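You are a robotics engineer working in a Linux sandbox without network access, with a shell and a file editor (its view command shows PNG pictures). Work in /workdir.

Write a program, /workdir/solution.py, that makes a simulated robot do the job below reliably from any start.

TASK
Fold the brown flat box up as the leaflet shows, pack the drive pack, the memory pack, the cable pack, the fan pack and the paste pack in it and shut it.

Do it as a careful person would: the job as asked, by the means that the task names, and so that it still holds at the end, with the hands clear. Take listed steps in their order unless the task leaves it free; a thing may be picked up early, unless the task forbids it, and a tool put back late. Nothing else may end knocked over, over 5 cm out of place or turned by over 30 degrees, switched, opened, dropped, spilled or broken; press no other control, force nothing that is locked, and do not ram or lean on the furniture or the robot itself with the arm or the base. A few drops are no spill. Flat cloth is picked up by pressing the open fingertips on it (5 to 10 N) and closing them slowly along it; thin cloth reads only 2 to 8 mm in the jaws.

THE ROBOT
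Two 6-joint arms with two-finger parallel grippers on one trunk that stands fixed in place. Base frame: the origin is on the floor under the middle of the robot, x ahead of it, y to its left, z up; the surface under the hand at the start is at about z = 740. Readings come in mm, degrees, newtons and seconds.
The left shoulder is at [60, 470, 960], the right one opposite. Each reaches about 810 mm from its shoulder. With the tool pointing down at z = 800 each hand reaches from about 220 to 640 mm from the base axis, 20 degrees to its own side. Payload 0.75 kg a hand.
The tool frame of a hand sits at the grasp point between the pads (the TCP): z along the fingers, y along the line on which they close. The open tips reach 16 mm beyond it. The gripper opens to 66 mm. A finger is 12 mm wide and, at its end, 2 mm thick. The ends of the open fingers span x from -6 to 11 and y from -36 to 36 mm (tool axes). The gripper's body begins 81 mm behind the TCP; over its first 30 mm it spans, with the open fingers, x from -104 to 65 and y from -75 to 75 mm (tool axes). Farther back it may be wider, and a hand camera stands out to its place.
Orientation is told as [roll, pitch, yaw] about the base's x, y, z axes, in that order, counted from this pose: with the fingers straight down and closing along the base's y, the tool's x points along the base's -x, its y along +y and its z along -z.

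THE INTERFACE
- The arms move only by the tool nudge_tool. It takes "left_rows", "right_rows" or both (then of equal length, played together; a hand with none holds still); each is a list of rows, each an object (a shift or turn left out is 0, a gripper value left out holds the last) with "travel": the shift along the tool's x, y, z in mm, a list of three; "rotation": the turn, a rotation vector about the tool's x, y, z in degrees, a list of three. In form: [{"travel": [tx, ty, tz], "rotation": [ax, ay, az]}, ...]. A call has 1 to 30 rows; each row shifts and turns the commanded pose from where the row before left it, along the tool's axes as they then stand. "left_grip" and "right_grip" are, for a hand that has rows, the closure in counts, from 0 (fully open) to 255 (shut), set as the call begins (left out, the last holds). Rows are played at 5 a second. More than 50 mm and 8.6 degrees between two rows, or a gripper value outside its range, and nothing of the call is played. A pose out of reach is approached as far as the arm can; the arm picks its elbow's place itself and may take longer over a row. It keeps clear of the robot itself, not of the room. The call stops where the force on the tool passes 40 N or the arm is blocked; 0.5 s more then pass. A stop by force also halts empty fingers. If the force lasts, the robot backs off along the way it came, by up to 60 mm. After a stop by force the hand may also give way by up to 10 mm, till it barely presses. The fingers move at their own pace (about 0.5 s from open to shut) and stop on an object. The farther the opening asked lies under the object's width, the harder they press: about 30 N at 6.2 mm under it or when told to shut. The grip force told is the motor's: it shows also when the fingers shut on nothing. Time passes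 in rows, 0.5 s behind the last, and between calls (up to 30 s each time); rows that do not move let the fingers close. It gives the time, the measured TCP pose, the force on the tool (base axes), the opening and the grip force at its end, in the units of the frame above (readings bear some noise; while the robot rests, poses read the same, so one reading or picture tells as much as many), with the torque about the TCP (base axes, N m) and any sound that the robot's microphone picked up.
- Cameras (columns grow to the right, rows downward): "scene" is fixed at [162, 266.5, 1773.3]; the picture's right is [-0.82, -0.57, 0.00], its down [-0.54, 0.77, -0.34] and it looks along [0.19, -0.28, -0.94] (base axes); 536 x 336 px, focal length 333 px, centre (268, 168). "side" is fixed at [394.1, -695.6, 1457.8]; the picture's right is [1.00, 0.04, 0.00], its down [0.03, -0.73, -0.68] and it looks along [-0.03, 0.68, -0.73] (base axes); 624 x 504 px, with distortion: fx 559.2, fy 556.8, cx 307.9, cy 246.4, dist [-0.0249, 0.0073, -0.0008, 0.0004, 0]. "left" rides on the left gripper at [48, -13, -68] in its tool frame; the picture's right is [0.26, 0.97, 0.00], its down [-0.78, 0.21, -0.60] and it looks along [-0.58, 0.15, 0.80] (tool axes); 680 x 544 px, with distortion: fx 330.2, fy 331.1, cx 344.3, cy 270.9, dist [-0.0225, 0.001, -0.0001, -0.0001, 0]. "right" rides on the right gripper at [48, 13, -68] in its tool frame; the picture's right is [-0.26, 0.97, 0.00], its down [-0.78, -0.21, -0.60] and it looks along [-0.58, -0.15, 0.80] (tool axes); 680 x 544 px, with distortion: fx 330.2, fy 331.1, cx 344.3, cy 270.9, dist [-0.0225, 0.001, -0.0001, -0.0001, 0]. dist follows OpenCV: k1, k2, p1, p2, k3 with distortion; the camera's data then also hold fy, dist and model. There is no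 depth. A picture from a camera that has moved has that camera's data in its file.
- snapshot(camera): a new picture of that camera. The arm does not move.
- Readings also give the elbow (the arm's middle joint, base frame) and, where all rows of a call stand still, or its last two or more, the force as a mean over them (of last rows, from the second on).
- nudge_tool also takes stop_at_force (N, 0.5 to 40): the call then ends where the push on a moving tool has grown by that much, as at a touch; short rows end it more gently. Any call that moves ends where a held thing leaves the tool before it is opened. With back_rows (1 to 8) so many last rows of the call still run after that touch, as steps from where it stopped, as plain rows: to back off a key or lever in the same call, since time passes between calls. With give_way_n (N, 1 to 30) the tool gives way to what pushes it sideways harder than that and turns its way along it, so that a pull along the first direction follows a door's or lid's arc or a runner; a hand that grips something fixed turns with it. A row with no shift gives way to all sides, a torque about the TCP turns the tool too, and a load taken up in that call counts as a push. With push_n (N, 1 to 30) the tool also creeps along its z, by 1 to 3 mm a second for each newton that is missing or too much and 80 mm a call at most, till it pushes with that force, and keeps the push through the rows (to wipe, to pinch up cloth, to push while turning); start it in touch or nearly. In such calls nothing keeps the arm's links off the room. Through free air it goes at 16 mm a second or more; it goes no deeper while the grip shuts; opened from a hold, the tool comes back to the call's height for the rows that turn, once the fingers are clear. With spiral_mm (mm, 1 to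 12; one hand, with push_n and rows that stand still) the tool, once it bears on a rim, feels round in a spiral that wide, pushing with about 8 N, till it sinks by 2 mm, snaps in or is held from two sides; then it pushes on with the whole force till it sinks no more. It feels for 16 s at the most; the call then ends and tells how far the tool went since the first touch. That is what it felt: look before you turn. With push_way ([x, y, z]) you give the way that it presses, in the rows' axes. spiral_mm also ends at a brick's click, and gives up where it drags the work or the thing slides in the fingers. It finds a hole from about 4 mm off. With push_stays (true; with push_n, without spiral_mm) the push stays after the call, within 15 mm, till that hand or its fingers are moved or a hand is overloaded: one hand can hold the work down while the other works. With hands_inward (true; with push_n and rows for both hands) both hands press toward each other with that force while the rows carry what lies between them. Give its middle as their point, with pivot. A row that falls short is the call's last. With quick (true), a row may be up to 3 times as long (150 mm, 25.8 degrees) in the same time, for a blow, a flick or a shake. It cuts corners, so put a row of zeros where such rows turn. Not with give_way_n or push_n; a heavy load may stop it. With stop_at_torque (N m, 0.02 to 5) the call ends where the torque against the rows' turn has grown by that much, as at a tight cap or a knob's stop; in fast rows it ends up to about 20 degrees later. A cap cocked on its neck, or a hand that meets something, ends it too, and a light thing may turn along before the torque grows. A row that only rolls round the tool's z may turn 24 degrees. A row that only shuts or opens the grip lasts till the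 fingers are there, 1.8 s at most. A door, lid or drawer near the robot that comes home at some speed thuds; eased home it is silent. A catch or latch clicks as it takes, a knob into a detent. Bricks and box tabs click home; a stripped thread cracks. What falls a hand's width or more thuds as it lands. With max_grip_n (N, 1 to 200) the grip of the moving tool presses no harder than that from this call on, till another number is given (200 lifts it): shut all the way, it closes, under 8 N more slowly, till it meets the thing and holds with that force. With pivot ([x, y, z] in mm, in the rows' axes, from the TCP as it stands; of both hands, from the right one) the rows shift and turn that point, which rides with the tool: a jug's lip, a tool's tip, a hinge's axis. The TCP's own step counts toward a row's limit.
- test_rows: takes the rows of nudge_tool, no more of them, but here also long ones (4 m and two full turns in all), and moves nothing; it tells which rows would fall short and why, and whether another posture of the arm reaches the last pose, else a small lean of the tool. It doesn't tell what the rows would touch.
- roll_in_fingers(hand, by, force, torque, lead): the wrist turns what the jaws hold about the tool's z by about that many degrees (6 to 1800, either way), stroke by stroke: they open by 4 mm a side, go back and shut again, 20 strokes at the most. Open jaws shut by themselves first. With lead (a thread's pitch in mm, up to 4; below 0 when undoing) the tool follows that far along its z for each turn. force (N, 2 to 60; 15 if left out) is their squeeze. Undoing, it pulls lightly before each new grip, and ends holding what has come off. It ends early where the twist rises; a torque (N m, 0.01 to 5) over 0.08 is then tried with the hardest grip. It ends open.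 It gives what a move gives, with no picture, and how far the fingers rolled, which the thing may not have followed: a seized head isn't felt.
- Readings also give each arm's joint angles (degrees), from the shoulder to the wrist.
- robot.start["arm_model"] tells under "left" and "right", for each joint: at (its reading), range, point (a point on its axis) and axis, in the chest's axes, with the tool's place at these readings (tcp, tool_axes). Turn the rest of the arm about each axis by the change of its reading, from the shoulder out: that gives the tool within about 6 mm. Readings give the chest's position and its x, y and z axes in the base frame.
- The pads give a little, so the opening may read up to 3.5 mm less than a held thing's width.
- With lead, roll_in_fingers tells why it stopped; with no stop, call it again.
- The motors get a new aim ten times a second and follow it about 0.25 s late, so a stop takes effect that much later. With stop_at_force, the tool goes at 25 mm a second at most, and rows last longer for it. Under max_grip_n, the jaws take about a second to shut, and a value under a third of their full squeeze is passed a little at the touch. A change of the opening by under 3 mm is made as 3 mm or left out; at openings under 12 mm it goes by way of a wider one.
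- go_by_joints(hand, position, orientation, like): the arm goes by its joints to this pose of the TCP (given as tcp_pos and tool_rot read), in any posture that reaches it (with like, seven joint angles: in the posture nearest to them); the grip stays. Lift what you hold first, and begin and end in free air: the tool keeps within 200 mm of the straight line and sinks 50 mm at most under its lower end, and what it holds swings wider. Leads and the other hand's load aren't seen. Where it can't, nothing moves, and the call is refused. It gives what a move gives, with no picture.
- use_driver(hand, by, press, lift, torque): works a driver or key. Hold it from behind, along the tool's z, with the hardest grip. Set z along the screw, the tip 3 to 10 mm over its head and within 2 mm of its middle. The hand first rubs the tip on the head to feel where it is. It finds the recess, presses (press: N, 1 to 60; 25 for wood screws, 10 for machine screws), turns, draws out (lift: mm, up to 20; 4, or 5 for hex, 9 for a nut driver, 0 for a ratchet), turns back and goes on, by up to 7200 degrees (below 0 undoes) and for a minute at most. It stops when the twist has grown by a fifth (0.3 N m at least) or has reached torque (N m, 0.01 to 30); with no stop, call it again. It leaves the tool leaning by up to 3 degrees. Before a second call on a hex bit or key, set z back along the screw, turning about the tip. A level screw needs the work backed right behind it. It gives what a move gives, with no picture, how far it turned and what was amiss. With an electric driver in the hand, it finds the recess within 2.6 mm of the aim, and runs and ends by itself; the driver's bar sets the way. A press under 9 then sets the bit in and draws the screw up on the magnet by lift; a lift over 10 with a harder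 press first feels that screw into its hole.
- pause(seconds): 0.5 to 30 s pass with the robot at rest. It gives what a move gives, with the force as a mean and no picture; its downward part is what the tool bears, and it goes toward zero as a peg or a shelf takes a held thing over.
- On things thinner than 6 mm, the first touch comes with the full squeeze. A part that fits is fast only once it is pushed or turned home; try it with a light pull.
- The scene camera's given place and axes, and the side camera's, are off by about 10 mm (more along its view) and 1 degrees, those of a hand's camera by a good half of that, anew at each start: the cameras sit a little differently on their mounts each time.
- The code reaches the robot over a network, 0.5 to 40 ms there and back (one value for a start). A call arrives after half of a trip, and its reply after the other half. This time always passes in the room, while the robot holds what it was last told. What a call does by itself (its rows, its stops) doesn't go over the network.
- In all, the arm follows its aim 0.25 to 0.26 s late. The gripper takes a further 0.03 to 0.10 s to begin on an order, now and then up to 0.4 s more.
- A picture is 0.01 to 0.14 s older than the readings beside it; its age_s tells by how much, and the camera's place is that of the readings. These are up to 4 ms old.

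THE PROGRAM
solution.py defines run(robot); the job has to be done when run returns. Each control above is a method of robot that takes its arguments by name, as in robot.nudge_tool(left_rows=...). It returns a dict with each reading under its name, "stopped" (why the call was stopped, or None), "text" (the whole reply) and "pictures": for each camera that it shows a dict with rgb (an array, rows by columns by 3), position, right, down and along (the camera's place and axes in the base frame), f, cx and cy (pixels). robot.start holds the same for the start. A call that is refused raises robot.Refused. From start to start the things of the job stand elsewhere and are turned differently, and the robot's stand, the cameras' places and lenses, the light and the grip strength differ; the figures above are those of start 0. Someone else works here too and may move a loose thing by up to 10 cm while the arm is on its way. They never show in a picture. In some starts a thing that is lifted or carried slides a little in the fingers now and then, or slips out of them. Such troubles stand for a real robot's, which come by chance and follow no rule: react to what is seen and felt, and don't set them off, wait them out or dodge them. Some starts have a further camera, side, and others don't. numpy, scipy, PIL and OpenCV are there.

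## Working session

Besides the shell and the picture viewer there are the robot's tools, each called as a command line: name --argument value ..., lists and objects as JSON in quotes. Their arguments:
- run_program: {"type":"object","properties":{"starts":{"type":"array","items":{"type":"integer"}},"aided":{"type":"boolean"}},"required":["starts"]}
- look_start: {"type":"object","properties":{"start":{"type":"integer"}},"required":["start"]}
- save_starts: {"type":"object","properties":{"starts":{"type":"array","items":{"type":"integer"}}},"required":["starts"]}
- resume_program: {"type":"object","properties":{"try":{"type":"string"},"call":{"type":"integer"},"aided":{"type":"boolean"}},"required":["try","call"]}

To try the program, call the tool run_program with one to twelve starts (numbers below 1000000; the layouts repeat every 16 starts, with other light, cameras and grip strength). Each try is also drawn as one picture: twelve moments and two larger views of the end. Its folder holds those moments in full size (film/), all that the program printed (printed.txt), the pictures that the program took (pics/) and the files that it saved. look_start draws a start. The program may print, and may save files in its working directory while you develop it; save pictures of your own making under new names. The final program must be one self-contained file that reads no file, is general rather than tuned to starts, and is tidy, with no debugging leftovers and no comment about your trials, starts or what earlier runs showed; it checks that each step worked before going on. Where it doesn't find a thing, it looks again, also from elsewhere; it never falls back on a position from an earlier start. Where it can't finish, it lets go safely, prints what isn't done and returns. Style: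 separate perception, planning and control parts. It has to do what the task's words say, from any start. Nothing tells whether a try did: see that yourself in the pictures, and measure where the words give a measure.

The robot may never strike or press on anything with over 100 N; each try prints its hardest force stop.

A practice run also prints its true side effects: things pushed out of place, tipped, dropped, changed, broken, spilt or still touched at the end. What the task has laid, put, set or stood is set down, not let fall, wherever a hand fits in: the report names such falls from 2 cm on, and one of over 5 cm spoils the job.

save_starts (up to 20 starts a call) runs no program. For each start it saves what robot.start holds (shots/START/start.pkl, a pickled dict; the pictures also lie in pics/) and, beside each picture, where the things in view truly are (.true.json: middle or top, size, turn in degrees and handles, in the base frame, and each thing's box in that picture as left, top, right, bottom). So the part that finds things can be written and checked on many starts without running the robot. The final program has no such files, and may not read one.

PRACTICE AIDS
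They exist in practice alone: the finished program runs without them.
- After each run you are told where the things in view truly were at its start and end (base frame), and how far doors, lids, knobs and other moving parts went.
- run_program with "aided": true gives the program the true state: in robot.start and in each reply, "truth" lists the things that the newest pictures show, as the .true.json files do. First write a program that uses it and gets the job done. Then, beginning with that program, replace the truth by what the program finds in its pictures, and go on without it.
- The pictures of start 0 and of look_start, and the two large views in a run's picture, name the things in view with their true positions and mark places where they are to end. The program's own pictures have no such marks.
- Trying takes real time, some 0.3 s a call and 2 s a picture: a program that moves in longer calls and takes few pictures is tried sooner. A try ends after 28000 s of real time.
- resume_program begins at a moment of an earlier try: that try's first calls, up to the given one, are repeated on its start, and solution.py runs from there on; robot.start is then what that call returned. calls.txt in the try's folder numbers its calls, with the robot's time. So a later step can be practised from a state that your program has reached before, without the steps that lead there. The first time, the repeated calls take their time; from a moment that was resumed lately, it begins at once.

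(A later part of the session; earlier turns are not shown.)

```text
start 211: the program ran to its end; ended at 959 s after 639 calls; force stops 0; side effects: none; picture: runs/071_start211/film.png
truly, at the start (base frame, mm): brown flat box middle [399.0, 32.0, 741.0], turned 180.0 degrees; drive pack middle [537.0, 287.0, 748.0], turned -121.0 degrees; brown flat box inside top [399.0, 31.0, 743.0], turned 180.0 degrees; memory pack middle [330.0, 287.0, 748.0], turned -91.0 degrees; cable pack middle [495.0, -413.0, 749.0], turned 92.0 degrees; fan pack middle [388.0, -441.0, 749.0], turned -61.0 degrees; paste pack middle [354.0, 369.0, 749.0], turned -84.0 degrees; brown flat box right lid wing middle [281.0, -192.0, 741.0], turned to 0.0 degrees (shut 90.0, open 0.0); brown flat box right back ear middle [271.0, -80.0, 741.0], turned to 0.0 degrees (shut 90.0, open 0.0); brown flat box back wall middle [399.0, -81.0, 741.0], turned to -0.0 degrees (shut 90.0, open 0.0); brown flat box lid middle [399.0, -189.0, 741.0], turned to 0.0 degrees (shut 90.0, open 0.0); brown flat box inner wall middle [399.0, 205.0, 741.0], turned to -0.0 degrees (shut 90.0, open 0.0); brown flat box wall top middle [399.0, 176.0, 741.0], turned to -0.0 degrees (shut 90.0, open 0.0); brown flat box front wall middle [399.0, 146.0, 741.0], turned to -0.0 degrees (shut 90.0, open 0.0); brown flat box right front ear middle [271.0, 145.0, 741.0], turned to -0.0 degrees (shut 90.0, open 0.0); brown flat box lid flap middle [399.0, -292.0, 741.0], turned to 0.0 degrees (shut 90.0, open 0.0)
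truly, at the end (base frame, mm): brown flat box middle [408.0, 2.0, 741.0], turned 173.0 degrees; drive pack middle [402.0, 1.0, 751.0], turned -12.0 degrees; brown flat box inside top [407.0, 0.0, 743.0], turned 173.0 degrees; memory pack middle [351.0, 11.0, 751.0], turned -7.0 degrees; cable pack middle [460.0, -9.0, 752.0], turned -9.0 degrees; fan pack middle [353.0, 4.0, 768.0], turned 173.0 degrees; paste pack middle [410.0, -7.0, 769.0], turned -7.0 degrees; brown flat box right lid wing middle [312.0, 9.0, 770.0], turned to 93.8 degrees (shut 90.0, open 0.0); brown flat box right side middle [307.0, 14.0, 768.0], turned to 89.7 degrees (shut 90.0, open 0.0); brown flat box lid middle [407.0, -5.0, 791.0], turned to 94.2 degrees (shut 90.0, open 0.0); brown flat box right front ear middle [346.0, 93.0, 768.0], turned to 89.6 degrees (shut 90.0, open 0.0); brown flat box right back ear middle [326.0, -70.0, 768.0], turned to 93.2 degrees (shut 90.0, open 0.0); brown flat box wall top middle [418.0, 84.0, 795.0], turned to 84.4 degrees (shut 90.0, open 0.0); brown flat box inner wall middle [417.0, 81.0, 769.0], turned to 94.8 degrees (shut 90.0, open 0.0); brown flat box lid flap middle [417.0, 76.0, 766.0], turned to 85.7 degrees (shut 90.0, open 0.0); brown flat box front wall middle [418.0, 88.0, 768.0], turned to 89.5 degrees (shut 90.0, open 0.0)
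truly, parts that move: brown flat box right lid wing turns from 90 (shut) to 0 (open) degrees: 0 at the start, 0 to 160.4 on the way, 93.8 at the end; brown flat box right back ear turns from 90 (shut) to 0 (open) degrees: 0 at the start, -58 to 168.4 on the way, 93.2 at the end; brown flat box back wall turns from 90 (shut) to 0 (open) degrees: -0 at the start, -0 to 90.6 on the way, 88.2 at the end; brown flat box lid turns from 90 (shut) to 0 (open) degrees: 0 at the start, -2.3 to 94.2 on the way, 94.2 at the end; brown flat box inner wall turns from 90 (shut) to 0 (open) degrees: -0 at the start, -0 to 115.1 on the way, 94.8 at the end; brown flat box wall top turns from 90 (shut) to 0 (open) degrees: -0 at the start, -0 to 97.3 on the way, 84.4 at the end; brown flat box front wall turns from 90 (shut) to 0 (open) degrees: -0 at the start, -0 to 90.5 on the way, 89.5 at the end; brown flat box right front ear turns from 90 (shut) to 0 (open) degrees: -0 at the start, -58.1 to 151.7 on the way, 89.6 at the end
The box is folded, packed and shut.
```

View /workdir/runs/071_start207/film.png

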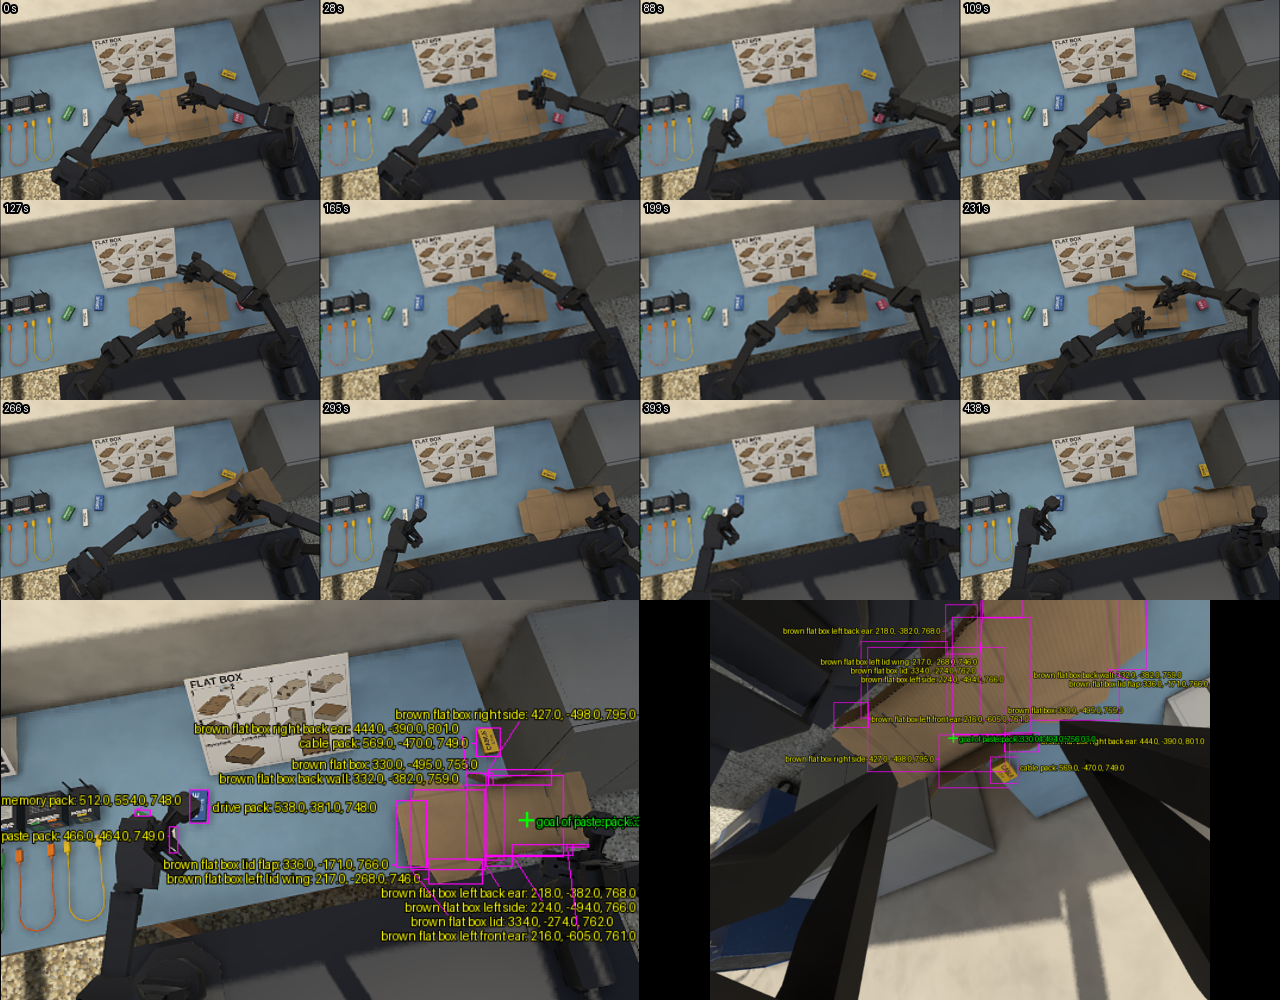

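View /workdir/runs/071_start208/film.png

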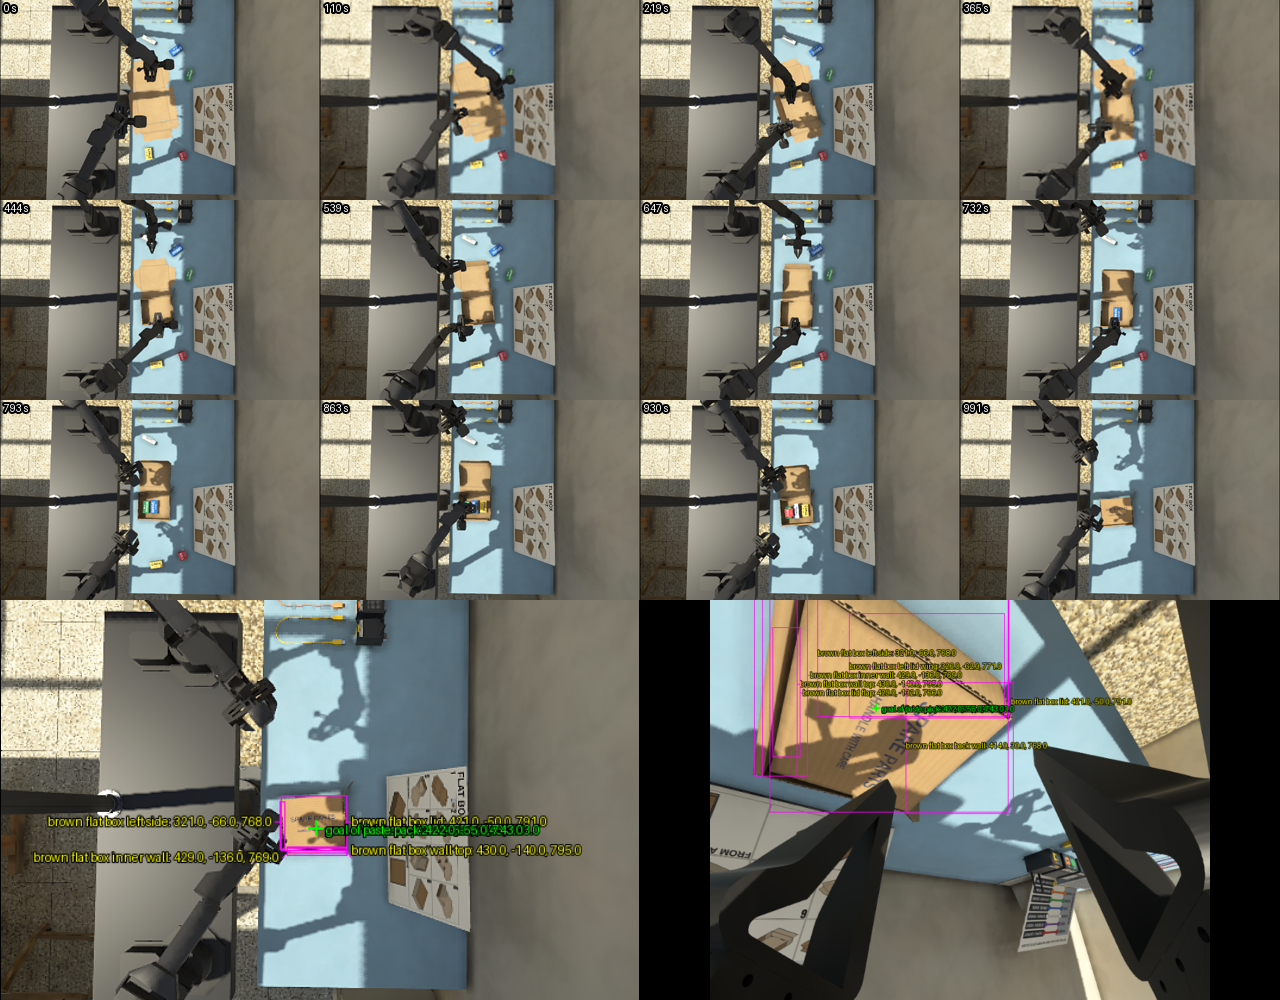

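```bash
cd /workdir && cat src/e_job.py src/f_fold.py
```

```text
# ============================================================ the job

HOLDING = 21.0                    # N with which one hand holds the box down
DRAWING = 9.0                     # N with which it presses to draw the box along
PINNING = 18.0                    # N with which it pins a flat panel
EDGE_PUSH = 7.0                   # N on the edge of a flat panel, so that the fingertip takes it along
PACK_GRIP = 15.0                  # N with which a pack is held
FOUND = 0.38                      # the score from which on a match is taken for a pack
SETTING = 5.0                     # s for which a crease is held over, to take its set

# The poses from which the right hand looks at the blank to begin with: offset from it, lean and heading.
FIRST_VIEWS = [((-70, -210, 190), (0.15, 0.2), 50), ((-50, -130, 120), (0.1, 0.6), -10),
               ((40, -150, 110), (0.5, 0.5), -70), ((60, -220, 160), (0.0, 0.1), 120),
               ((20, -140, 130), (0.3, 0.35), 175), ((0, -200, 170), (0.45, 0.1), 85)]


class Job:
    def __init__(self, robot):
        self.scene = Scene(robot.start)
        self.arms = Arms(robot, self.scene)
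        self.first_picture = Picture("scene", robot.start["pictures"]["scene"])
        self.calibrated = False
        self.locked = False                           # whether the front wall's tabs are home
        self.held = None                              # the tool's pose in the frame of the pack that it last took
        self.tries = collections.Counter()
        self.doubtful = None                          # the creases worked on since the box was last looked over

    @property
    def empty_hands(self):
        return [hand for hand in HANDS if hand not in self.scene.carried]

    # ---- looking

    def find_blank(self):
        """With the hands out of the way, find the flat box and the leaflet in the scene camera; gives its picture."""
        scene, arms = self.scene, self.arms
        scene.forget()
        for hand in HANDS:
            arms.swing(hand, moved(parked(hand), Z * 25 * (self.tries["finding the box"] - 1)))
        overview = arms.picture("scene")
        scene.expect_place(HOME)
        score, place = search_box(scene, overview, range(0, 360, 3))
        if score < 0.35:
            raise Failed("the flat box was not found")
        scene.expect_place(place, 25.0, 4.0)
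        scene.learn_tones([overview])
        scene.fit(overview)
        self.find_leaflet(overview)
        return overview

    def find_leaflet(self, overview):
        matches = [search_leaflet(self.scene, picture) for picture in (overview, self.first_picture)]
        self.scene.leaflet = max(matches, key=by_score)[1]

    def view_blank(self):
        """Each hand's pictures of the flat box, from several poses."""
        scene, arms = self.scene, self.arms
        middle = apply(scene.frame, (0, 70, 0)) * [0.5, 0.5, 1] + [205, 0, 0]
        pictures = {hand: [] for hand in HANDS}
        for (x, y, z), (ahead, aside), heading in FIRST_VIEWS:
            poses = {hand: facing(middle + (x, y * sign, z), (ahead, aside * sign, -1), heading * sign)
                     for hand, sign in MIRROR.items()}
            poses = {hand: pose for hand, pose in poses.items() if Space(scene).room(hand, pose) > 0}
            if poses:
                arms.travel(poses, openings=dict.fromkeys(HANDS, WIDEST))
            for hand in poses:
                pictures[hand].append(arms.picture(hand))
        return pictures

    def calibrate(self):
        """Learn the arms' and cameras' errors from the flat box, whose shape is known; then find the packs."""
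        scene = self.scene
        self.attempt("finding the box", 4)
        overview = self.find_blank()
        views = self.view_blank()
        for hand in HANDS:
            scene.assume(scene.CAMERA[hand], *measure_mount(hand, views[hand], scene.mount[hand]))
            scene.learn_tones(views[hand])
        fitted = [scene.fit(picture) for pair in itertools.zip_longest(*views.values()) for picture in pair if picture]
        scene.fit(overview)
        self.find_leaflet(overview)
        for hand in HANDS:
            self.arms[hand].rest_here()
        pictures = [self.first_picture, overview, *self.look_around(0)]
        log('cal', fitted, round(scene.misfit(pictures[-1:]), 3), scene.edge_marks(pictures[-1:]).mean()); B('cal'); T('cal')  # DEV
        if np.mean(fitted) < 0.7 or scene.misfit(pictures[-1:]) > LOST / 2:
            raise Failed("the box didn't lie still")
        scene.bare = bare_table(scene, pictures)
        self.find_packs(PACKS, pictures)
        self.calibrated = True

    def look_around(self, turn_number):
        """Pictures of the table on both sides of the box, from one of several places."""
        x, y, heading = ((265, 400, 0), (300, 300, 35), (330, 480, -45), (430, 330, -150))[turn_number % 4]
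        poses = {hand: facing((x, -sign * y, TABLE + 250), -Z, -sign * heading) for hand, sign in MIRROR.items()}
        self.arms.travel(poses, openings=dict.fromkeys(self.empty_hands, WIDEST))
        return [self.arms.picture(camera) for camera in (*HANDS, "scene")]

    def find_packs(self, names, pictures):
        """Note where these packs lie, as far as the pictures show them."""
        for name in names:
            score, frame = max((search_pack(self.scene, picture, name) for picture in pictures), key=by_score)
            log('find', name, round(score, 2), place_of(frame))  # DEV
            if score > FOUND:
                self.scene.loose[name] = frame

    def look_at_box(self, *hands):
        """Refresh the box's place from the scene camera and these hands' own; it must still lie about as believed."""
        pictures = [self.arms.picture(camera) for camera in ("scene", *hands)]
        trial = self.scene.supposing()
        trial.expect_place()
        refit(trial, pictures)
        NOTE(self, 'look', pictures, trial)  # DEV
        if not fits_pictures(trial, pictures, least_mark=-0.045):
            raise Failed("the box isn't where it was")
        self.scene.adopt(trial)

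    def survey(self, doubtful):
        """Look the box over with all cameras, from elsewhere if need be; the creases named may stand at any angle."""
        scene, arms = self.scene, self.arms
        at_lid = any(name in family("back") for name in doubtful)
        trials = []
        for height, creases in ((0, doubtful), (70, doubtful), (130, loose_creases(self.locked))):
            target = apply(scene.frame, (0, 150 if at_lid else 0, height))
            arms.travel({hand: viewing_pose(Space(scene), hand, target) for hand in HANDS},
                        openings=dict.fromkeys(self.empty_hands, WIDEST))
            pictures, trial = [arms.picture(camera) for camera in ("scene", *HANDS)], scene.supposing()
            fits = make_out(trial, pictures, creases)
            SURVEY(self, pictures, creases, trial, fits)  # DEV
            if fits:
                scene.adopt(trial)
                return
            if trial.misfit(pictures) < 2 * LOST:
                trials.append((evidence(trial, pictures), trial))
        if not trials or max(trials, key=by_score)[0] < 400:
            raise Failed("the box can't be made out")
        scene.adopt(max(trials, key=by_score)[1])

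    # ---- working with one hand while the other holds the box down

    def pinch(self, hand, thick=False):
        """Shut the fingers, and make sure that they have card between them."""
        width = self.arms.grip(hand, 0, rows=2)
        if not (5.5 < width < 11.5 if thick else 0.8 < width < 5.0):
            raise Failed(f"the {hand} hand's fingers closed to {width} mm")

    def take_hold(self, hold, press=HOLDING):
        """From above its place, press a hand on the box, or take a wall between its fingers and press that down."""
        arms, hand = self.arms, hold.hand
        spot = self.scene.frame @ inverse(hold.frame) @ hold.poses[0]
        arms[hand].contact = TIP
        if hold.wall is None:
            arms.move({hand: moved(spot, Z * 6)}, free=True)
            arms.settle(hand, within=2.0)
            arms.press(hand, spot, press)
        else:
            arms.move({hand: [moved(spot, Z * 50), spot]}, 15.0, free=True)
            arms.settle(hand, within=2.0)
            self.pinch(hand, hold.wall == "front")
            if press:
                arms.move({hand: spot}, 4.0, {hand: -Z * press})

    def take_up(self, plan, press=HOLDING):
        """Bring both hands over their places, look, and take hold of the box."""
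        scene, hold = self.scene, plan.hold
        log(plan.hand, 'room', plan.room, 'pen', plan.penalty, 'hold', hold.wall, hold.room, hold.penalty)  # DEV
        hold.frame = scene.frame
        self.arms.travel({plan.hand: plan.poses[0], hold.hand: hold.poses[1]},
                         openings={plan.hand: getattr(plan, "start_opening", plan.opening), hold.hand: hold.opening})
        self.look_at_box(*HANDS)
        self.take_hold(hold, press)
        self.look_at_box(plan.hand)

    def work(self, plan, steps, step=6.0, **options):
        """Lead the working hand through these (pose, force)."""
        poses, forces = zip(*steps)
        self.arms.move({plan.hand: list(poses)}, step, {plan.hand: forces}, **options)

    def lift_off(self, hand, opening=None):
        self.arms.move({hand: moved(self.arms[hand].goal, Z * 1)}, forces={hand: NO_FORCE})
        if opening is not None:
            self.arms.grip(hand, opening)
        self.arms.move({hand: moved(self.arms[hand].goal, Z * 72)})

    def let_go(self, plan, last):
        """Lift the working hand to this pose, and the holding hand off the box."""
        self.work(plan, [(last, NO_FORCE)], 20.0)
        self.lift_off(plan.hold.hand, plan.hold.wall and PINCH)

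    def carry_box(self, place):
        """Draw the box over the table to this place, by a standing wall."""
        scene, arms = self.scene, self.arms
        plan = required(plan_carry(scene, place))
        hand, plan.hold.frame = plan.hand, scene.frame
        log('carry', hand, plan.hold.wall, scene.place, '->', np.array(place), plan.room, plan.penalty)  # DEV
        arms.travel({hand: plan.hold.poses[1], other_hand(hand): parked(other_hand(hand))}, openings={hand: PINCH})
        self.look_at_box(hand)
        self.take_hold(plan.hold, 0)
        start = arms[hand].goal
        way = [move @ start for move in box_way(scene.place, place)]
        arms.move({hand: [moved(pose, Z * 4) for pose in way] + way[-1:]}, 12.0, free=True)
        arms.settle(hand, within=3.0)
        frame = arms[hand].pose @ inverse(start) @ scene.frame
        self.lift_off(hand, PINCH)
        scene.expect_place(place_of(frame))
        if not self.locked:
            scene.expect_angle(plan.hold.wall, 86, 5)

    def slide_box(self, place):
        """Draw the box over the table to this place, with the fingertips pressed on its flat ends."""
        scene, arms = self.scene, self.arms
        plan = required(plan_slide(scene, place))
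        ways = {part.hand: part.poses for part in (plan, plan.hold)}
        log('slide', scene.place, '->', np.array(place), plan.worth)  # DEV
        arms.travel({hand: poses[0] for hand, poses in ways.items()}, openings=dict.fromkeys(HANDS, 0))
        self.look_at_box()
        for hand in HANDS:
            arms[hand].contact = TIP
        arms.move({hand: moved(poses[1], Z * 6) for hand, poses in ways.items()}, free=True)
        for hand, poses in ways.items():
            arms.press(hand, poses[1], DRAWING)
        shifts = {hand: (poses[-2] - poses[1])[:3, 3] for hand, poses in ways.items()}
        drags = {hand: DRAWING * (0.6 * shift / max(np.linalg.norm(shift), 25.0) - Z) for hand, shift in shifts.items()}
        arms.move({hand: poses[2:-1] for hand, poses in ways.items()}, 8.0, drags)
        T('slid'); S('left'); S('right')  # DEV
        for hand in HANDS:
            arms[hand].goal = moved(arms[hand].goal, (arms[hand].pose - arms[hand].goal)[:3, 3] * [1, 1, 0])
        arms.move({hand: moved(arms[hand].goal, Z * 1) for hand in HANDS}, forces=dict.fromkeys(HANDS, NO_FORCE))
        arms.move({hand: moved(arms[hand].goal, Z * 72) for hand in HANDS})
        scene.expect_place(place)

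    # ---- folding

    def tip(self, plan, name):
        """Give the two flat sides their first bend."""
        scene, arms = self.scene, self.arms
        self.take_up(plan, PINNING)
        hand, scoop, length = plan.hand, plan.scoop, LENGTH[kind(name)]
        pivot, reach = Space(scene).hinge(name) @ turn(Z, 180), plan.span + length
        arms[hand].contact = scoop.contact()
        arms.move({hand: scoop.at(pivot, reach + 8, 0, 8)}, free=True)
        arms.settle(hand, within=1.5)
        self.work(plan, [(scoop.at(pivot, reach + 7, 0), -Z * 4)], 4.0)
        self.work(plan, [(scoop.at(pivot, reach - 1, 0), hinge_force(pivot, 0, push) - Z * 4)
                         for push in (2, EDGE_PUSH)], 2.0)
        N('pushed', plan, pivot)  # DEV
        for angles in ((8, 16, 24, 32, 39, 46), (39, 32, 24, 16)):
            self.work(plan, [(scoop.at(pivot, reach - 1, angle), hinge_force(pivot, angle, EDGE_PUSH, 1.5))
                             for angle in angles], 12.0)
            N('tipped', plan, pivot)  # DEV
        self.work(plan, [(scoop.at(pivot, reach + beyond, angle, above, 9), NO_FORCE)
                         for beyond, angle, above in ((-1, 15, 0), (14, 12, 0), (12, 0, 2))], 12.0)
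        N('out', plan, pivot)  # DEV
        self.work(plan, [(scoop.at(pivot, reach, angle, 0, tilt) @ rigid(Z * depth), hinge_force(pivot, -tilt, push))
                         for angle, tilt, depth, push in REGRIP], 10.0)
        arms.wait(2.0)
        N('again', plan, pivot)  # DEV
        self.pinch_fold(plan, scoop.at(pivot, reach - 25, TIPPED - 4, 0, 30, 0), pivot @ rigid(X * plan.span), length)
        scene.expect_angle(name, 23, 8)
        scene.expect_angle(twin(name), 48, 8)

    def pinch_fold(self, plan, pinch, hinge, length):
        """Shut the fingers on a raised panel, take the other hand away, and stand the panel upright on its crease."""
        arms, hand = self.arms, plan.hand
        arms[hand].contact = TIP
        self.work(plan, [(pinch, NO_FORCE)], 9.0, openings={hand: 0})
        N('pinched', plan, hinge)  # DEV
        self.pinch(hand)
        self.lift_off(plan.hold.hand, plan.hold.wall and PINCH)
        self.work(plan, [(plan.scoop.at(hinge, length - 25, 90, above, tilt, 0), -Z * press)
                         for above, tilt, press in ((14, 12, 0), (0, 0, 5))], 10.0)
        arms.wait(1.5)
        N('down', plan, hinge)  # DEV
        self.work(plan, [(plan.scoop.at(hinge, length - 22, 72, 0, 12, 0), NO_FORCE)], 8.0)
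        arms.grip(hand, PINCH)
        arms.move({hand: moved(backed(arms[hand].goal, 35), Z * 40)})

    def fold_lid_panel(self, plan, name):
        """Tip the tray by its front wall, pinch a wing or the flap in the air, set it down and fold it over."""
        scene, arms = self.scene, self.arms
        self.take_up(plan, 0)
        hand, holder, first = plan.hand, plan.hold.hand, TIPPING[kind(name)][1]
        space = Space(scene, angles={"back": 0, "lid": 0})
        grasp = inverse(space.frame) @ arms[holder].goal
        arms[hand].contact = TIP
        arms.move({holder: [tipped(space, name, share) @ grasp for share in (0.25, 0.5, 0.75, 1.0)]}, 15.0, free=True)
        pinch = pinching_panel(space, name, plan.scoop, first, 1.0)
        N('tipped', plan, space.hinge(name))  # DEV
        arms.move({hand: pinch}, 15.0, free=True)
        N('round', plan, space.hinge(name))  # DEV
        self.pinch(hand)
        shares = (0.75, 0.5, 0.25, 0.0)
        arms.move({holder: [tipped(space, name, share) @ grasp for share in shares],
                   hand: [pinching_panel(space, name, plan.scoop, 90 + share * (first - 90), share)
                          for share in shares]}, 15.0)
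        N('down', plan, space.hinge(name))  # DEV
        self.work(plan, [(pinching_panel(space, name, plan.scoop, PINCH_FOLD), -Z * 4)], 8.0)
        arms.wait(SETTING / 2)
        N('over', plan, space.hinge(name))  # DEV
        self.work(plan, [(pinching_panel(space, name, plan.scoop, 88), NO_FORCE)], 10.0)
        arms.grip(hand, 34)
        self.let_go(plan, backed(arms[hand].goal, 60))
        scene.expect_angle(name, 58, 8)

    def sweep(self, plan, name):
        """Fold a panel over whose edge is off the table."""
        scene, arms = self.scene, self.arms
        self.take_up(plan)
        hinge, length = Space(scene).hinge(name), LENGTH[kind(name)]
        scoop, end = plan.scoop, OVERFOLD[kind(name)]
        arms[plan.hand].contact = scoop.contact()
        start = max(scene.angles[name] - 25, 0)
        arms.move({plan.hand: [scoop.at(hinge, length + 10, start, 40), scoop.at(hinge, length + 10, start, 4)]},
                  free=True)
        self.work(plan, [(scoop.at(hinge, length + 2, start), -Z * 2)]
                  + [(scoop.at(hinge, length - inset, angle), hinge_force(hinge, angle, push, 2 + angle / 32))
                     for inset, angle, push in ((6, 25, 3), (12, 55, 0), (12, 85, 0), (12, 112, 0), (12, 132, 0))
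                     if angle > start])
        for short, newtons in ((8, 7), (0, 8), (0, 13), (0, 18), (0, 23)):
            self.work(plan, [(scoop.at(hinge, length - 12, end - short), hinge_force(hinge, end + 10, 0, newtons))] * 2)
            N('over %d' % newtons, plan, hinge)  # DEV
            x, _, z = apply(inverse(hinge) @ arms[plan.hand].pose, scoop.contact())
            if math.degrees(math.atan2(z - 4.5 * abs(sin(scoop.lean)), x)) > end - 4 or arms.load(plan.hand) > 31:
                break
        arms.wait(SETTING)
        self.work(plan, [(scoop.at(hinge, length + beyond, angle), NO_FORCE)
                         for beyond, angle in ((-12, 132), (-12, 100), (-4, 50))], 10.0)
        self.let_go(plan, scoop.at(hinge, length - 4, 50, 50))
        scene.expect_angle(name, 0.65 * (end - 16), 6)
        for ear in family(name)[1:]:
            scene.expect_angle(ear, -18, 12)

    def fold_ear(self, plan, name):
        scene = self.scene
        self.take_up(plan, 8.0)
        space = Space(scene, angles={PANELS[name][0]: 88})
        hinge = hinge_frame(space.panels[PANELS[name][0]], name)
        self.arms[plan.hand].contact = TIP
        start = against_ear(space, name, plan.first, plan.axes, 8)
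        self.arms.move({plan.hand: [moved(start, Z * 65), start]}, free=True)
        self.work(plan, [(against_ear(space, name, angle, plan.axes), hinge_force(hinge, angle, 0, angle / 90))
                         for angle in np.linspace(plan.first, OVERFOLD[kind(name)], 8)], 8.0)
        self.arms.wait(SETTING)
        N('ear', plan, hinge)  # DEV
        self.work(plan, [(against_ear(space, name, angle, plan.axes), NO_FORCE) for angle in (125, 100, 76)], 12.0)
        self.let_go(plan, moved(against_ear(space, name, 76, plan.axes), Z * 65))
        scene.expect_angle(name, 90, 6)

    def fold_front(self, plan):
        """Raise the front panels, roll them over the ears and lock them."""
        scene, arms = self.scene, self.arms
        self.take_up(plan, 0)
        hand, holder, scoop = plan.hand, plan.hold.hand, plan.scoop
        held, arms.clicked = arms[holder].pose, False
        if scene.angles["ridge"] + scene.angles["inner"] > 50:
            self.raise_curled_front(plan)
            roll = ROLL[2:]
        else:
            self.raise_flat_front(plan)
            roll = ROLL
        for radius, angle, tilt, opening, push in roll:
            arms[hand].contact = scoop.contact(opening)
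            hinge = moved(hinge_frame(scene.frame, "front"), (arms[holder].pose - held)[:3, 3] * [1, 1, 0])
            self.work(plan, [(scoop.at(hinge @ RIDGE, radius, angle, 0, tilt, opening),
                              hinge_force(hinge, min(angle + 10, 180), 0, push))], 5.0, openings={hand: opening})
            N('roll', plan, hinge_frame(scene.frame, "front") @ RIDGE)  # DEV
        arms[hand].contact = TIP
        self.lock_front(plan, hinge)

    def hold_upright(self, hold):
        """Press the pinched side down and inward, so that its ear lies low enough for the wall to roll over it."""
        pinch, inward = self.arms[hold.hand].goal, -hinge_frame(self.scene.frame, hold.wall)[:3, 0]
        self.arms.move({hold.hand: pinch}, forces={hold.hand: -Z * 15})
        self.arms.move({hold.hand: moved(pinch, inward * 4)}, 2.0, {hold.hand: inward * 4 - Z * 15})

    def raise_flat_front(self, plan):
        """Lift the box, get the shut fingers under the front panels, and stand them up."""
        arms, hand, holder, scoop = self.arms, plan.hand, plan.hold.hand, plan.scoop
        hinge, down = hinge_frame(self.scene.frame, "front"), arms[holder].goal
        arms[hand].contact = scoop.contact(0)
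        arms.move({holder: moved(down, Z * LIFT), hand: scoop.at(hinge, 135, 0, 8, 40, 0)}, 15.0, openings={hand: 0})
        N('lifted', plan, hinge)  # DEV
        arms.move({hand: scoop.at(hinge, 94, 0, 8, 40, 0)}, 10.0)
        N('under', plan, hinge)  # DEV
        arms.move({holder: down, hand: scoop.at(hinge, *FRONT_SWEEP[0], 0, 40, 0)}, 5.0,
                  {hand: hinge_force(hinge, 60, 0, 3)})
        self.hold_upright(plan.hold)
        N('down', plan, hinge)  # DEV
        self.work(plan, [(scoop.at(hinge, radius, angle, 0, 40, 0), hinge_force(hinge, angle, 0, 3))
                         for radius, angle in FRONT_SWEEP[1:]], 8.0)
        N('up', plan, hinge)  # DEV

    def raise_curled_front(self, plan):
        """Stand up a wall that was rolled before with the outer finger, while the inner one passes over it."""
        arms, hinge = self.arms, hinge_frame(self.scene.frame, "front")
        self.hold_upright(plan.hold)
        arms[plan.hand].contact = TIP
        self.work(plan, [(plan.scoop.at(hinge @ rigid(X * outward), 74, 90, 0, 40, WIDEST),
                          hinge_force(hinge, 90, 0, push))
                         for outward, push in ((35, 0), (-10, 2), (-44, 6))], 10.0, openings={plan.hand: WIDEST})
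        N('curled up', plan, hinge)  # DEV

    def lock_front(self, plan, hinge):
        """Squeeze the rolled wall together, rocking the hand to lift the tabs over the floor, and push them home."""
        scene, arms, hand = self.scene, self.arms, plan.hand

        def astride(inward, height, tilt=0.0):
            return plan.scoop.at(hinge @ rigid(X * -inward), height, 90, 0, tilt, 0)

        self.work(plan, [(astride(9, 10, -5), -Z * 6)], 4.0, openings={hand: 30})
        N('low', plan, hinge)  # DEV
        for tilt in [-10] + [-7] * 6:
            self.work(plan, [(astride(6, 14, tilt), NO_FORCE)], 4.0, openings={hand: min(arms.opening(hand) + 7, 30)})
            self.work(plan, [(astride(5, 14, tilt), NO_FORCE)] * 3, openings={hand: 0})
            N('shut', plan, hinge)  # DEV
            self.work(plan, [(astride(4, 14, 5), NO_FORCE)] * 3, 5.0)
            N('rocked', plan, hinge)  # DEV
            if arms.opening(hand) < 10.2:
                break
        self.work(plan, [(astride(4, 14), -Z * 5)], max_grip_n=16)
        for newtons in (18, 26):
            if not arms.clicked and arms.load(hand) < 26:
                arms.bear_down(hand, newtons)
                N('dragged', plan, hinge)  # DEV
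        self.press_wall_top(plan, -hinge[:3, 0])
        for name, angle in LOCKED.items():
            scene.expect_angle(name, angle, 1.5)

    def press_wall_top(self, plan, inward):
        """Let go of the rolled wall and level its top with the shut fingers, working toward its inner edge."""
        arms, hand = self.arms, plan.hand
        top = moved(arms[hand].pose, Z * (TABLE + 55 - apply(arms[hand].pose, TIP)[2]))
        self.work(plan, [(moved(arms[hand].pose, Z * 2), NO_FORCE)])
        arms.grip(hand, min(arms.opening(hand) + 22, WIDEST))
        self.work(plan, [(moved(top, Z * 14), NO_FORCE)], 20.0)
        arms.grip(hand, 0)
        for offset in (0, 2, 4, 6):
            spot = moved(top, inward * offset)
            arms.move({hand: moved(spot, Z * 10)}, free=True)
            self.work(plan, [(spot, -Z * 12)] + [(spot, -Z * 24)] * 4, 8.0)
            N('pressed', plan, hinge_frame(self.scene.frame, "front"))  # DEV
            past_edge = apply(arms[hand].pose, TIP)[2] < TABLE + 45
            self.work(plan, [(spot, NO_FORCE), (moved(spot, Z * 14), NO_FORCE)], 20.0)
            N('off', plan, hinge_frame(self.scene.frame, "front"))  # DEV
            if past_edge:
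                break
        self.let_go(plan, moved(top, Z * 30))

    # ---- the lid

    def push_lid(self, plan, frame, way, newtons, step):
        poses = [on_lid(frame, plan.axes, *station) for station in way]
        self.work(plan, [(pose, newtons * inward) for pose, inward in poses], step)

    def raise_lid(self, plan):
        """Tip the tray, get under the lid's end, and fold the back wall up with it."""
        scene, arms = self.scene, self.arms
        self.take_up(plan, 0)
        hand, holder = plan.hand, plan.hold.hand
        frame, down = scene.frame, arms[holder].goal
        arms[hand].contact = TIP
        arms.move({holder: tipped(Space(scene), "flap") @ inverse(frame) @ down, hand: under_lid(frame, plan.axes, 50)},
                  12.0)
        T('tipped')  # DEV
        arms.move({hand: under_lid(frame, plan.axes, -24)}, 12.0)
        T('under')  # DEV
        arms.move({holder: down, hand: on_lid(frame, plan.axes, *RAISING[0])[0]}, 8.0)
        arms.move({holder: down}, forces={holder: -Z * 12})
        self.push_lid(plan, frame, RAISING[1:], 3, 15.0)
        arms.wait(SETTING / 2)
        T('raised')  # DEV
        self.push_lid(plan, frame, RAISING[-2:0:-1], 0, 15.0)
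        self.let_go(plan, behind_lid(frame, plan.axes))
        scene.expect_angle("back", 42, 8)
        scene.expect_angle("lid", 4, 6)

    def shut_lid(self, plan):
        """Push the lid over till it stands ajar, the other hand holding the front wall as long as it can; then tuck."""
        scene, arms = self.scene, self.arms
        self.take_up(plan, 12)
        hand, holder, frame, way = plan.hand, plan.hold.hand, scene.frame, closing_way(scene.angles)
        arms[hand].contact = TIP
        self.push_lid(plan, frame, way[:1], 0, 15.0)
        self.push_lid(plan, frame, way[1:], 3, 10.0)
        T('close'); S(hand); S(holder)  # DEV
        shift = apply(arms[holder].pose, TIP) - apply(arms[holder].goal, TIP)
        frame = moved(frame, frame[:3, 1] * np.dot(shift, frame[:3, 1]))
        pinch = moved(arms[holder].goal, shift)
        arms.move({holder: pinch}, forces={holder: NO_FORCE})
        arms.move({holder: from_under_lid(frame, pinch)}, 15.0, openings={holder: 20})
        T('left')  # DEV
        self.push_lid(plan, frame, [AJAR], 4, 8.0)
        T('ajar'); S(hand)  # DEV
        self.tuck_flap(plan, frame)
        for name, angle in SHUT.items():
            scene.expect_angle(name, angle, 3)

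    def tuck_flap(self, plan, frame):
        """One hand straddles the lid's front corner and bends the flap in, while the other backs the box."""
        arms, hand, tuck = self.arms, plan.hand, plan.tuck
        tucker, stop = arms[tuck.hand], tuck.stop.poses[-1]
        backward = frame[:3, 1]

        def astride(lid, point, back=0.0, down=0.0):
            return astride_lid(frame, tuck.scoop, lid, np.asarray(point, float)), backward * back - Z * down

        before_flap = on_flap(66, min(45, self.scene.angles["flap"] - 10))
        first = astride(66, before_flap)[0]
        tucker.contact = tuck.scoop.contact(STRADDLE)
        arms.move({tuck.hand: [*joint_path(tuck.hand, tucker.goal, moved(first, Z * 45), 4), moved(first, Z * 8)]},
                  free=True, openings={tuck.hand: STRADDLE})
        arms.settle(tuck.hand, within=1.5)
        self.work(tuck, [astride(66, before_flap, 0, 1)], 4.0)
        T('astride'); S(tuck.hand, tucker.contact)  # DEV
        behind = moved(stop, backward * 12)
        arms.move({hand: [backed(arms[hand].goal, 30), moved(behind, Z * 70), moved(behind, Z * 7)]},
                  forces={hand: NO_FORCE}, free=True)
        arms.move({hand: moved(stop, Z * 7)}, 6.0, free=True)
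        arms.settle(hand, within=1.5)
        arms.press(hand, stop, 14)
        T('stop'); S(hand)  # DEV
        frame = moved(frame, backward * (np.dot(apply(arms[hand].pose, TIP) - apply(stop, TIP), backward) - 4))
        self.work(tuck, [astride(66, on_flap(66, flap), back, 2) for flap, back in ((70, 0), (85, 1.5))], 4.0)
        extra = 0.0
        for lid, flap in TUCKING:
            pose, force = astride(lid, on_flap(lid, flap), 1.5, 3)
            self.work(tuck, [(moved(pose, backward * extra), force)], 4.0)
            short = np.dot(apply(pose, tucker.contact) - apply(tucker.pose, tucker.contact), backward)
            extra = np.clip(extra + 0.7 * short, -4, 14)
            T('tuck %.0f' % extra)  # DEV
        self.work(tuck, [astride(lid, (0, -WALL_V, 65), 0, down)
                         for lid, down in ((83, 3), (91, 6), (91, 15), (91, 15))], 4.0)
        T('tucked')  # DEV
        self.lift_off(tuck.hand)
        arms.move({hand: moved(stop, Z * 1)}, forces={hand: NO_FORCE})
        arms.move({hand: [moved(behind, Z * 8), moved(behind, Z * 90)]})
```

```bash
cd /workdir && cat src/g_pack.py; ls runs/071_start207 runs/071_start207/pics | head -120 | tr '\n' ' '
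```

```text
    # ---- the packs

    def see_pack(self, hand, name, near, reach=45.0):
        """Where a hand's camera sees a pack that should lie about here, or None."""
        picture = self.arms.picture(hand)
        score, frame = locate_pack(self.scene, picture, name, near, reach)
        SEE(self, picture, name, near, score, frame)  # DEV
        return frame if score > FOUND else None

    def pick_up(self, name, targets):
        """Go over a pack, look at it, and take it so that it can be set down in one of these frames."""
        scene, arms = self.scene, self.arms
        plan = required(plan_picking(scene, name, targets))
        hand = plan.hand
        for _ in range(3):
            arms.travel({hand: plan.poses[0], other_hand(hand): parked(other_hand(hand))}, openings={hand: WIDEST})
            believed = scene.loose.pop(name)
            found = self.see_pack(hand, name, believed)
            if found is None:
                raise Failed(f"the {name} pack isn't where it was")
            scene.loose[name] = found
            plan = required(plan_picking(scene, name, targets, [hand]))
            distance, angle = apart(plan.poses[0], arms[hand].goal)
            if distance < 30 and angle < 25:
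                break
        log('pick', name, hand, 'lean', plan.lean, plan.worth)  # DEV
        arms[hand].contact = TIP
        _, above, _, around = plan.poses
        arms.move({hand: [above, moved(around, Z * 18)]}, free=True, openings={hand: plan.opening})
        arms.settle(hand, within=1.5)
        arms.move({hand: around}, 9.0, free=True)
        del scene.loose[name]
        width = arms.grip(hand, 0, PACK_GRIP, rows=6)
        log('   gripped', width, arms.reply[hand + '_gripper_force'], PT(name, hand))  # DEV
        if not -9 < width - PACKS[name][0] < 3:
            raise Failed(f"the fingers closed to {width} mm at the {name} pack")
        scene.carried[hand], self.held = name, plan.held
        arms.move({hand: above}, 20.0, free=True)

    def still_holding(self, hand):
        name = self.scene.carried[hand]
        log('   holding', self.arms.opening(hand), PT(name, hand))  # DEV
        if self.arms.opening(hand) < PACKS[name][0] - 11:
            del self.scene.carried[hand]
            raise Failed(f"the {name} pack slipped out of the fingers")

    def set_down(self, targets, in_box=False):
        """Carry the held pack to one of these frames and let go of it there."""
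        scene, arms = self.scene, self.arms
        (hand, name), = scene.carried.items()

        def setting(frames):
            self.still_holding(hand)
            bare = scene.supposing()
            bare.carried = {}
            return required(plan_setting(Space(bare), name, hand, self.held, frames))

        def note(frame):
            if in_box:
                scene.packed[name] = inverse(scene.frame) @ frame
            else:
                scene.loose[name] = frame

        final, believed = setting(targets), scene.frame
        arms.travel({hand: final.poses[0]})
        self.still_holding(hand)
        if in_box:
            self.look_at_box(hand)
            final = setting([scene.frame @ inverse(believed) @ final.frame])
        arms.move({hand: moved(final.poses[1], Z * 26)}, 20.0, free=True)
        arms.settle(hand, within=1.2)
        arms.move({hand: final.poses[1]}, 7.0, free=True)
        self.still_holding(hand)
        del scene.carried[hand]
        note(final.frame)
        arms.grip(hand, PACKS[name][0] + 6, rows=2)
        arms.move({hand: [moved(final.poses[1], Z * 30), final.poses[0]]}, 15.0, free=True)
        look = looking_down_on(final.poses[1])
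        arms.travel({hand: look} if Space(scene).room(hand, look) > 0 else {}, openings={hand: WIDEST})
        found = self.see_pack(hand, name, final.frame, 25.0)
        if found is not None:
            note(found)

    def move_aside(self, name, spots):
        """Put a pack on one of these spots."""
        spot = choose_spot(self.scene, name, spots)
        if spot is None:
            raise Failed(f"there is no spot to put the {name} pack")
        self.pick_up(name, [spot])
        self.set_down([spot])

    def free_hands(self):
        """Lay a pack that a mishap has left in a hand on a bare spot."""
        scene = self.scene
        for hand, name in list(scene.carried.items()):
            spots = free_spots(scene, name, parked(hand)[:3, 3] + X * 100, [scene.place])
            self.set_down(spots[:12])

    def pack(self, names):
        """Find the first of these packs and lay it in its slot; or move the box or the pack so that a hand can."""
        scene, name = self.scene, names[0]
        while name not in scene.loose:
            self.attempt(f"finding the {name} pack", 6)
            self.find_packs([name], self.look_around(self.tries[f"finding the {name} pack"]))
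        plan, moves = plan_packing(scene, name, scene.loose[name]), self.tries["moving for " + name]
        if in_tray(scene, name, scene.loose[name]):
            if plan is None or self.tries[f"packing the {name} pack"] > 3:
                scene.packed[name] = inverse(scene.frame) @ scene.loose.pop(name)
                return
        elif plan is None or plan.worth < 14 - 6 * moves:
            self.attempt("moving for " + name, 5)
            place = packing_place(scene, names) if moves % 2 == 0 else None
            log('>> move for', name, place, plan and plan.worth)  # DEV
            if place is None:
                self.move_aside(name, handy_spots(scene, name))
            else:
                self.move_box(place)
            return
        self.attempt(f"packing the {name} pack", 6)
        self.pick_up(name, slots(scene))
        self.set_down(slots(scene), in_box=True)
        log('packed', name, place_of(scene.packed[name]), PT(name))  # DEV
        self.doubtful = None if names[1:] else ()

    # ---- the course of the job

    def attempt(self, title, most):
        self.tries[title] += 1
        if self.tries[title] > most:
            raise GivenUp(title)

    def withdraw(self, park=False):
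        """Let go of the box, wherever the hands were stopped, and get them up into free air, or back to their sides."""
        arms = self.arms
        for _ in range(3):
            for hand in HANDS:
                arms[hand].rest_here()
            with contextlib.suppress(Failed, arms.robot.Refused):
                arms.move({hand: arms[hand].pose for hand in self.empty_hands}, free=True, max_grip_n=200,
                          openings={hand: min(max(arms.opening(hand) + 8, 26), WIDEST) for hand in self.empty_hands})
                for hand in HANDS:
                    arms[hand].rest_here()
                    arms.move({hand: way_out(arms[hand].pose)}, 15.0, free=True)
                for hand in HANDS:
                    arms.swing(hand, parked(hand) if park else arms[hand].goal)
                return
            log('withdraw failed')  # DEV

    def move_box(self, place):
        """Clear the way, and draw the box to this place."""
        scene = self.scene
        places = [place, mirrored(scene, HOME)]
        for name in list(scene.loose):
            if clearance(footprints(scene, places), name, scene.loose[name]) < 30:
                self.move_aside(name, free_spots(scene, name, scene.loose[name][:3, 3], places))
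        if distance_between(place, scene.place) > 12:
            if max(scene.angles[name] for name in SIDES) > 64:
                self.carry_box(place)
            else:
                self.slide_box(place)

    def take_step(self, step):
        """Do a step where the box lies, or first move the box to where the hands have room for it."""
        scene, tries = self.scene, self.tries
        place = scene.place
        shunned = [place] if tries[step.title] == 2 and not tries["moving for " + step.title] else []
        supposed = scene.supposing()
        supposed.loose = {}
        plan = step.planner(supposed)
        patience = tries["moving for " + step.title]
        if plan is None or plan.worth < step.enough - 5 * patience or shunned:
            self.attempt("moving for " + step.title, 6)
            place = required(choose_place(scene, *step.wishes, shunned))
            log('>> move for', step.title, scene.place, '->', place, plan and plan.worth)  # DEV
            self.move_box(place)
            return
        if any(clearance(footprints(scene, []), name, frame) < 22 for name, frame in scene.loose.items()):
            self.attempt("clearing for " + step.title, 4)
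            self.move_box(place)
            return
        self.attempt(step.title, 5)
        log('>>', step.title, 'worth', plan.worth)  # DEV
        self.doubtful = step.doubtful
        getattr(self, step.action)(step.planner(scene) or plan, *step.arguments)

    def go_on(self):
        """Do the next thing that the job needs."""
        scene = self.scene
        if not self.calibrated:
            self.calibrate()
        elif self.tries[ROLLING] and self.arms.clicked and not self.locked:
            self.locked, self.doubtful = True, ()
            for name, angle in LOCKED.items():
                scene.expect_angle(name, angle, 1.5)
        elif self.doubtful is not None:
            self.survey(self.doubtful)
            self.doubtful = None
        else:
            CK('%02d' % sum(self.tries.values()))  # DEV
            self.doubtful = ()
            self.free_hands()
            step = next_fold(scene, self.locked, self.tries)
            if step is None and self.waiting:
                self.pack(self.waiting)
            else:
                self.take_step(step or shutting_step(scene))

    @property
    def waiting(self):
        return [name for name in PACKS if name not in self.scene.packed]

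    @property
    def undone(self):
        """What the job still lacks, in words."""
        lacks = [] if self.locked else ["the box isn't folded up"]
        lacks += [f"the {name} pack isn't in the box" for name in self.waiting]
        return lacks + ([] if self.doubtful is None and is_shut(self.scene) else ["the box isn't shut"])

    def work_through(self):
        while self.undone:
            try:
                self.go_on()
            except (Failed, self.arms.robot.Refused) as trouble:
                log('FAILED:', trouble); T('failed')  # DEV
                title = f"getting over this: {trouble}"
                self.withdraw(park=self.tries[title] % 4 == 3)
                self.attempt(title, 10)


def run(robot):
    job = Job(robot)
    try:
        job.work_through()
    except GivenUp as step:
        with contextlib.suppress(Failed, robot.Refused):
            job.free_hands()
        job.withdraw()
        print(f"Gave up {step}. Not done: {'; '.join(job.undone)}.")
    else:
        print("The box is folded, packed and shut.")
runs/071_start207: calls.txt film film.png pics printed.txt solution.py  runs/071_start207/pics: 000_left.json 000_left.png 000_right.json 000_right.png 000_scene.json 000_scene.png 000_side.json 000_side.png 003_scene.json 003_scene.png 005_left.json 005_left.png 006_right.json 006_right.png 009_left.json 009_left.png 010_right.json 010_right.png 012_left.json 012_left.png 013_right.json 013_right.png 016_left.json 016_left.png 017_right.json 017_right.png 019_left.json 019_left.png 020_right.json 020_right.png 023_left.json 023_left.png 024_right.json 024_right.png 027_left.json 027_left.png 028_right.json 028_right.png 029_scene.json 029_scene.png 032_left.json 032_left.png 047_left.json 047_left.png 050_right.json 050_right.png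 064_right.json 064_right.png 067_scene.json 067_scene.png 078_scene.json 078_scene.png 079_left.json 079_left.png 080_right.json 080_right.png 083_scene.json 083_scene.png 084_left.json 084_left.png 085_right.json 085_right.png 092_scene.json 092_scene.png 093_left.json 093_left.png 119_scene.json 119_scene.png 120_left.json 120_left.png 121_right.json 121_right.png 124_scene.json 124_scene.png 125_left.json 125_left.png 126_right.json 126_right.png 130_scene.json 130_scene.png 131_right.json 131_right.png 146_scene.json 146_scene.png 147_left.json 147_left.png 148_right.json 148_right.png 151_scene.json 151_scene.png 152_left.json 152_left.png 153_right.json 153_right.png 160_scene.json 160_scene.png 161_left.json 161_left.png 173_scene.json 173_scene.png 174_left.json 174_left.png 175_right.json 175_right.png 177_scene.json 177_scene.png 178_left.json 178_left.png 179_right.json 179_right.png 181_scene.json 
```

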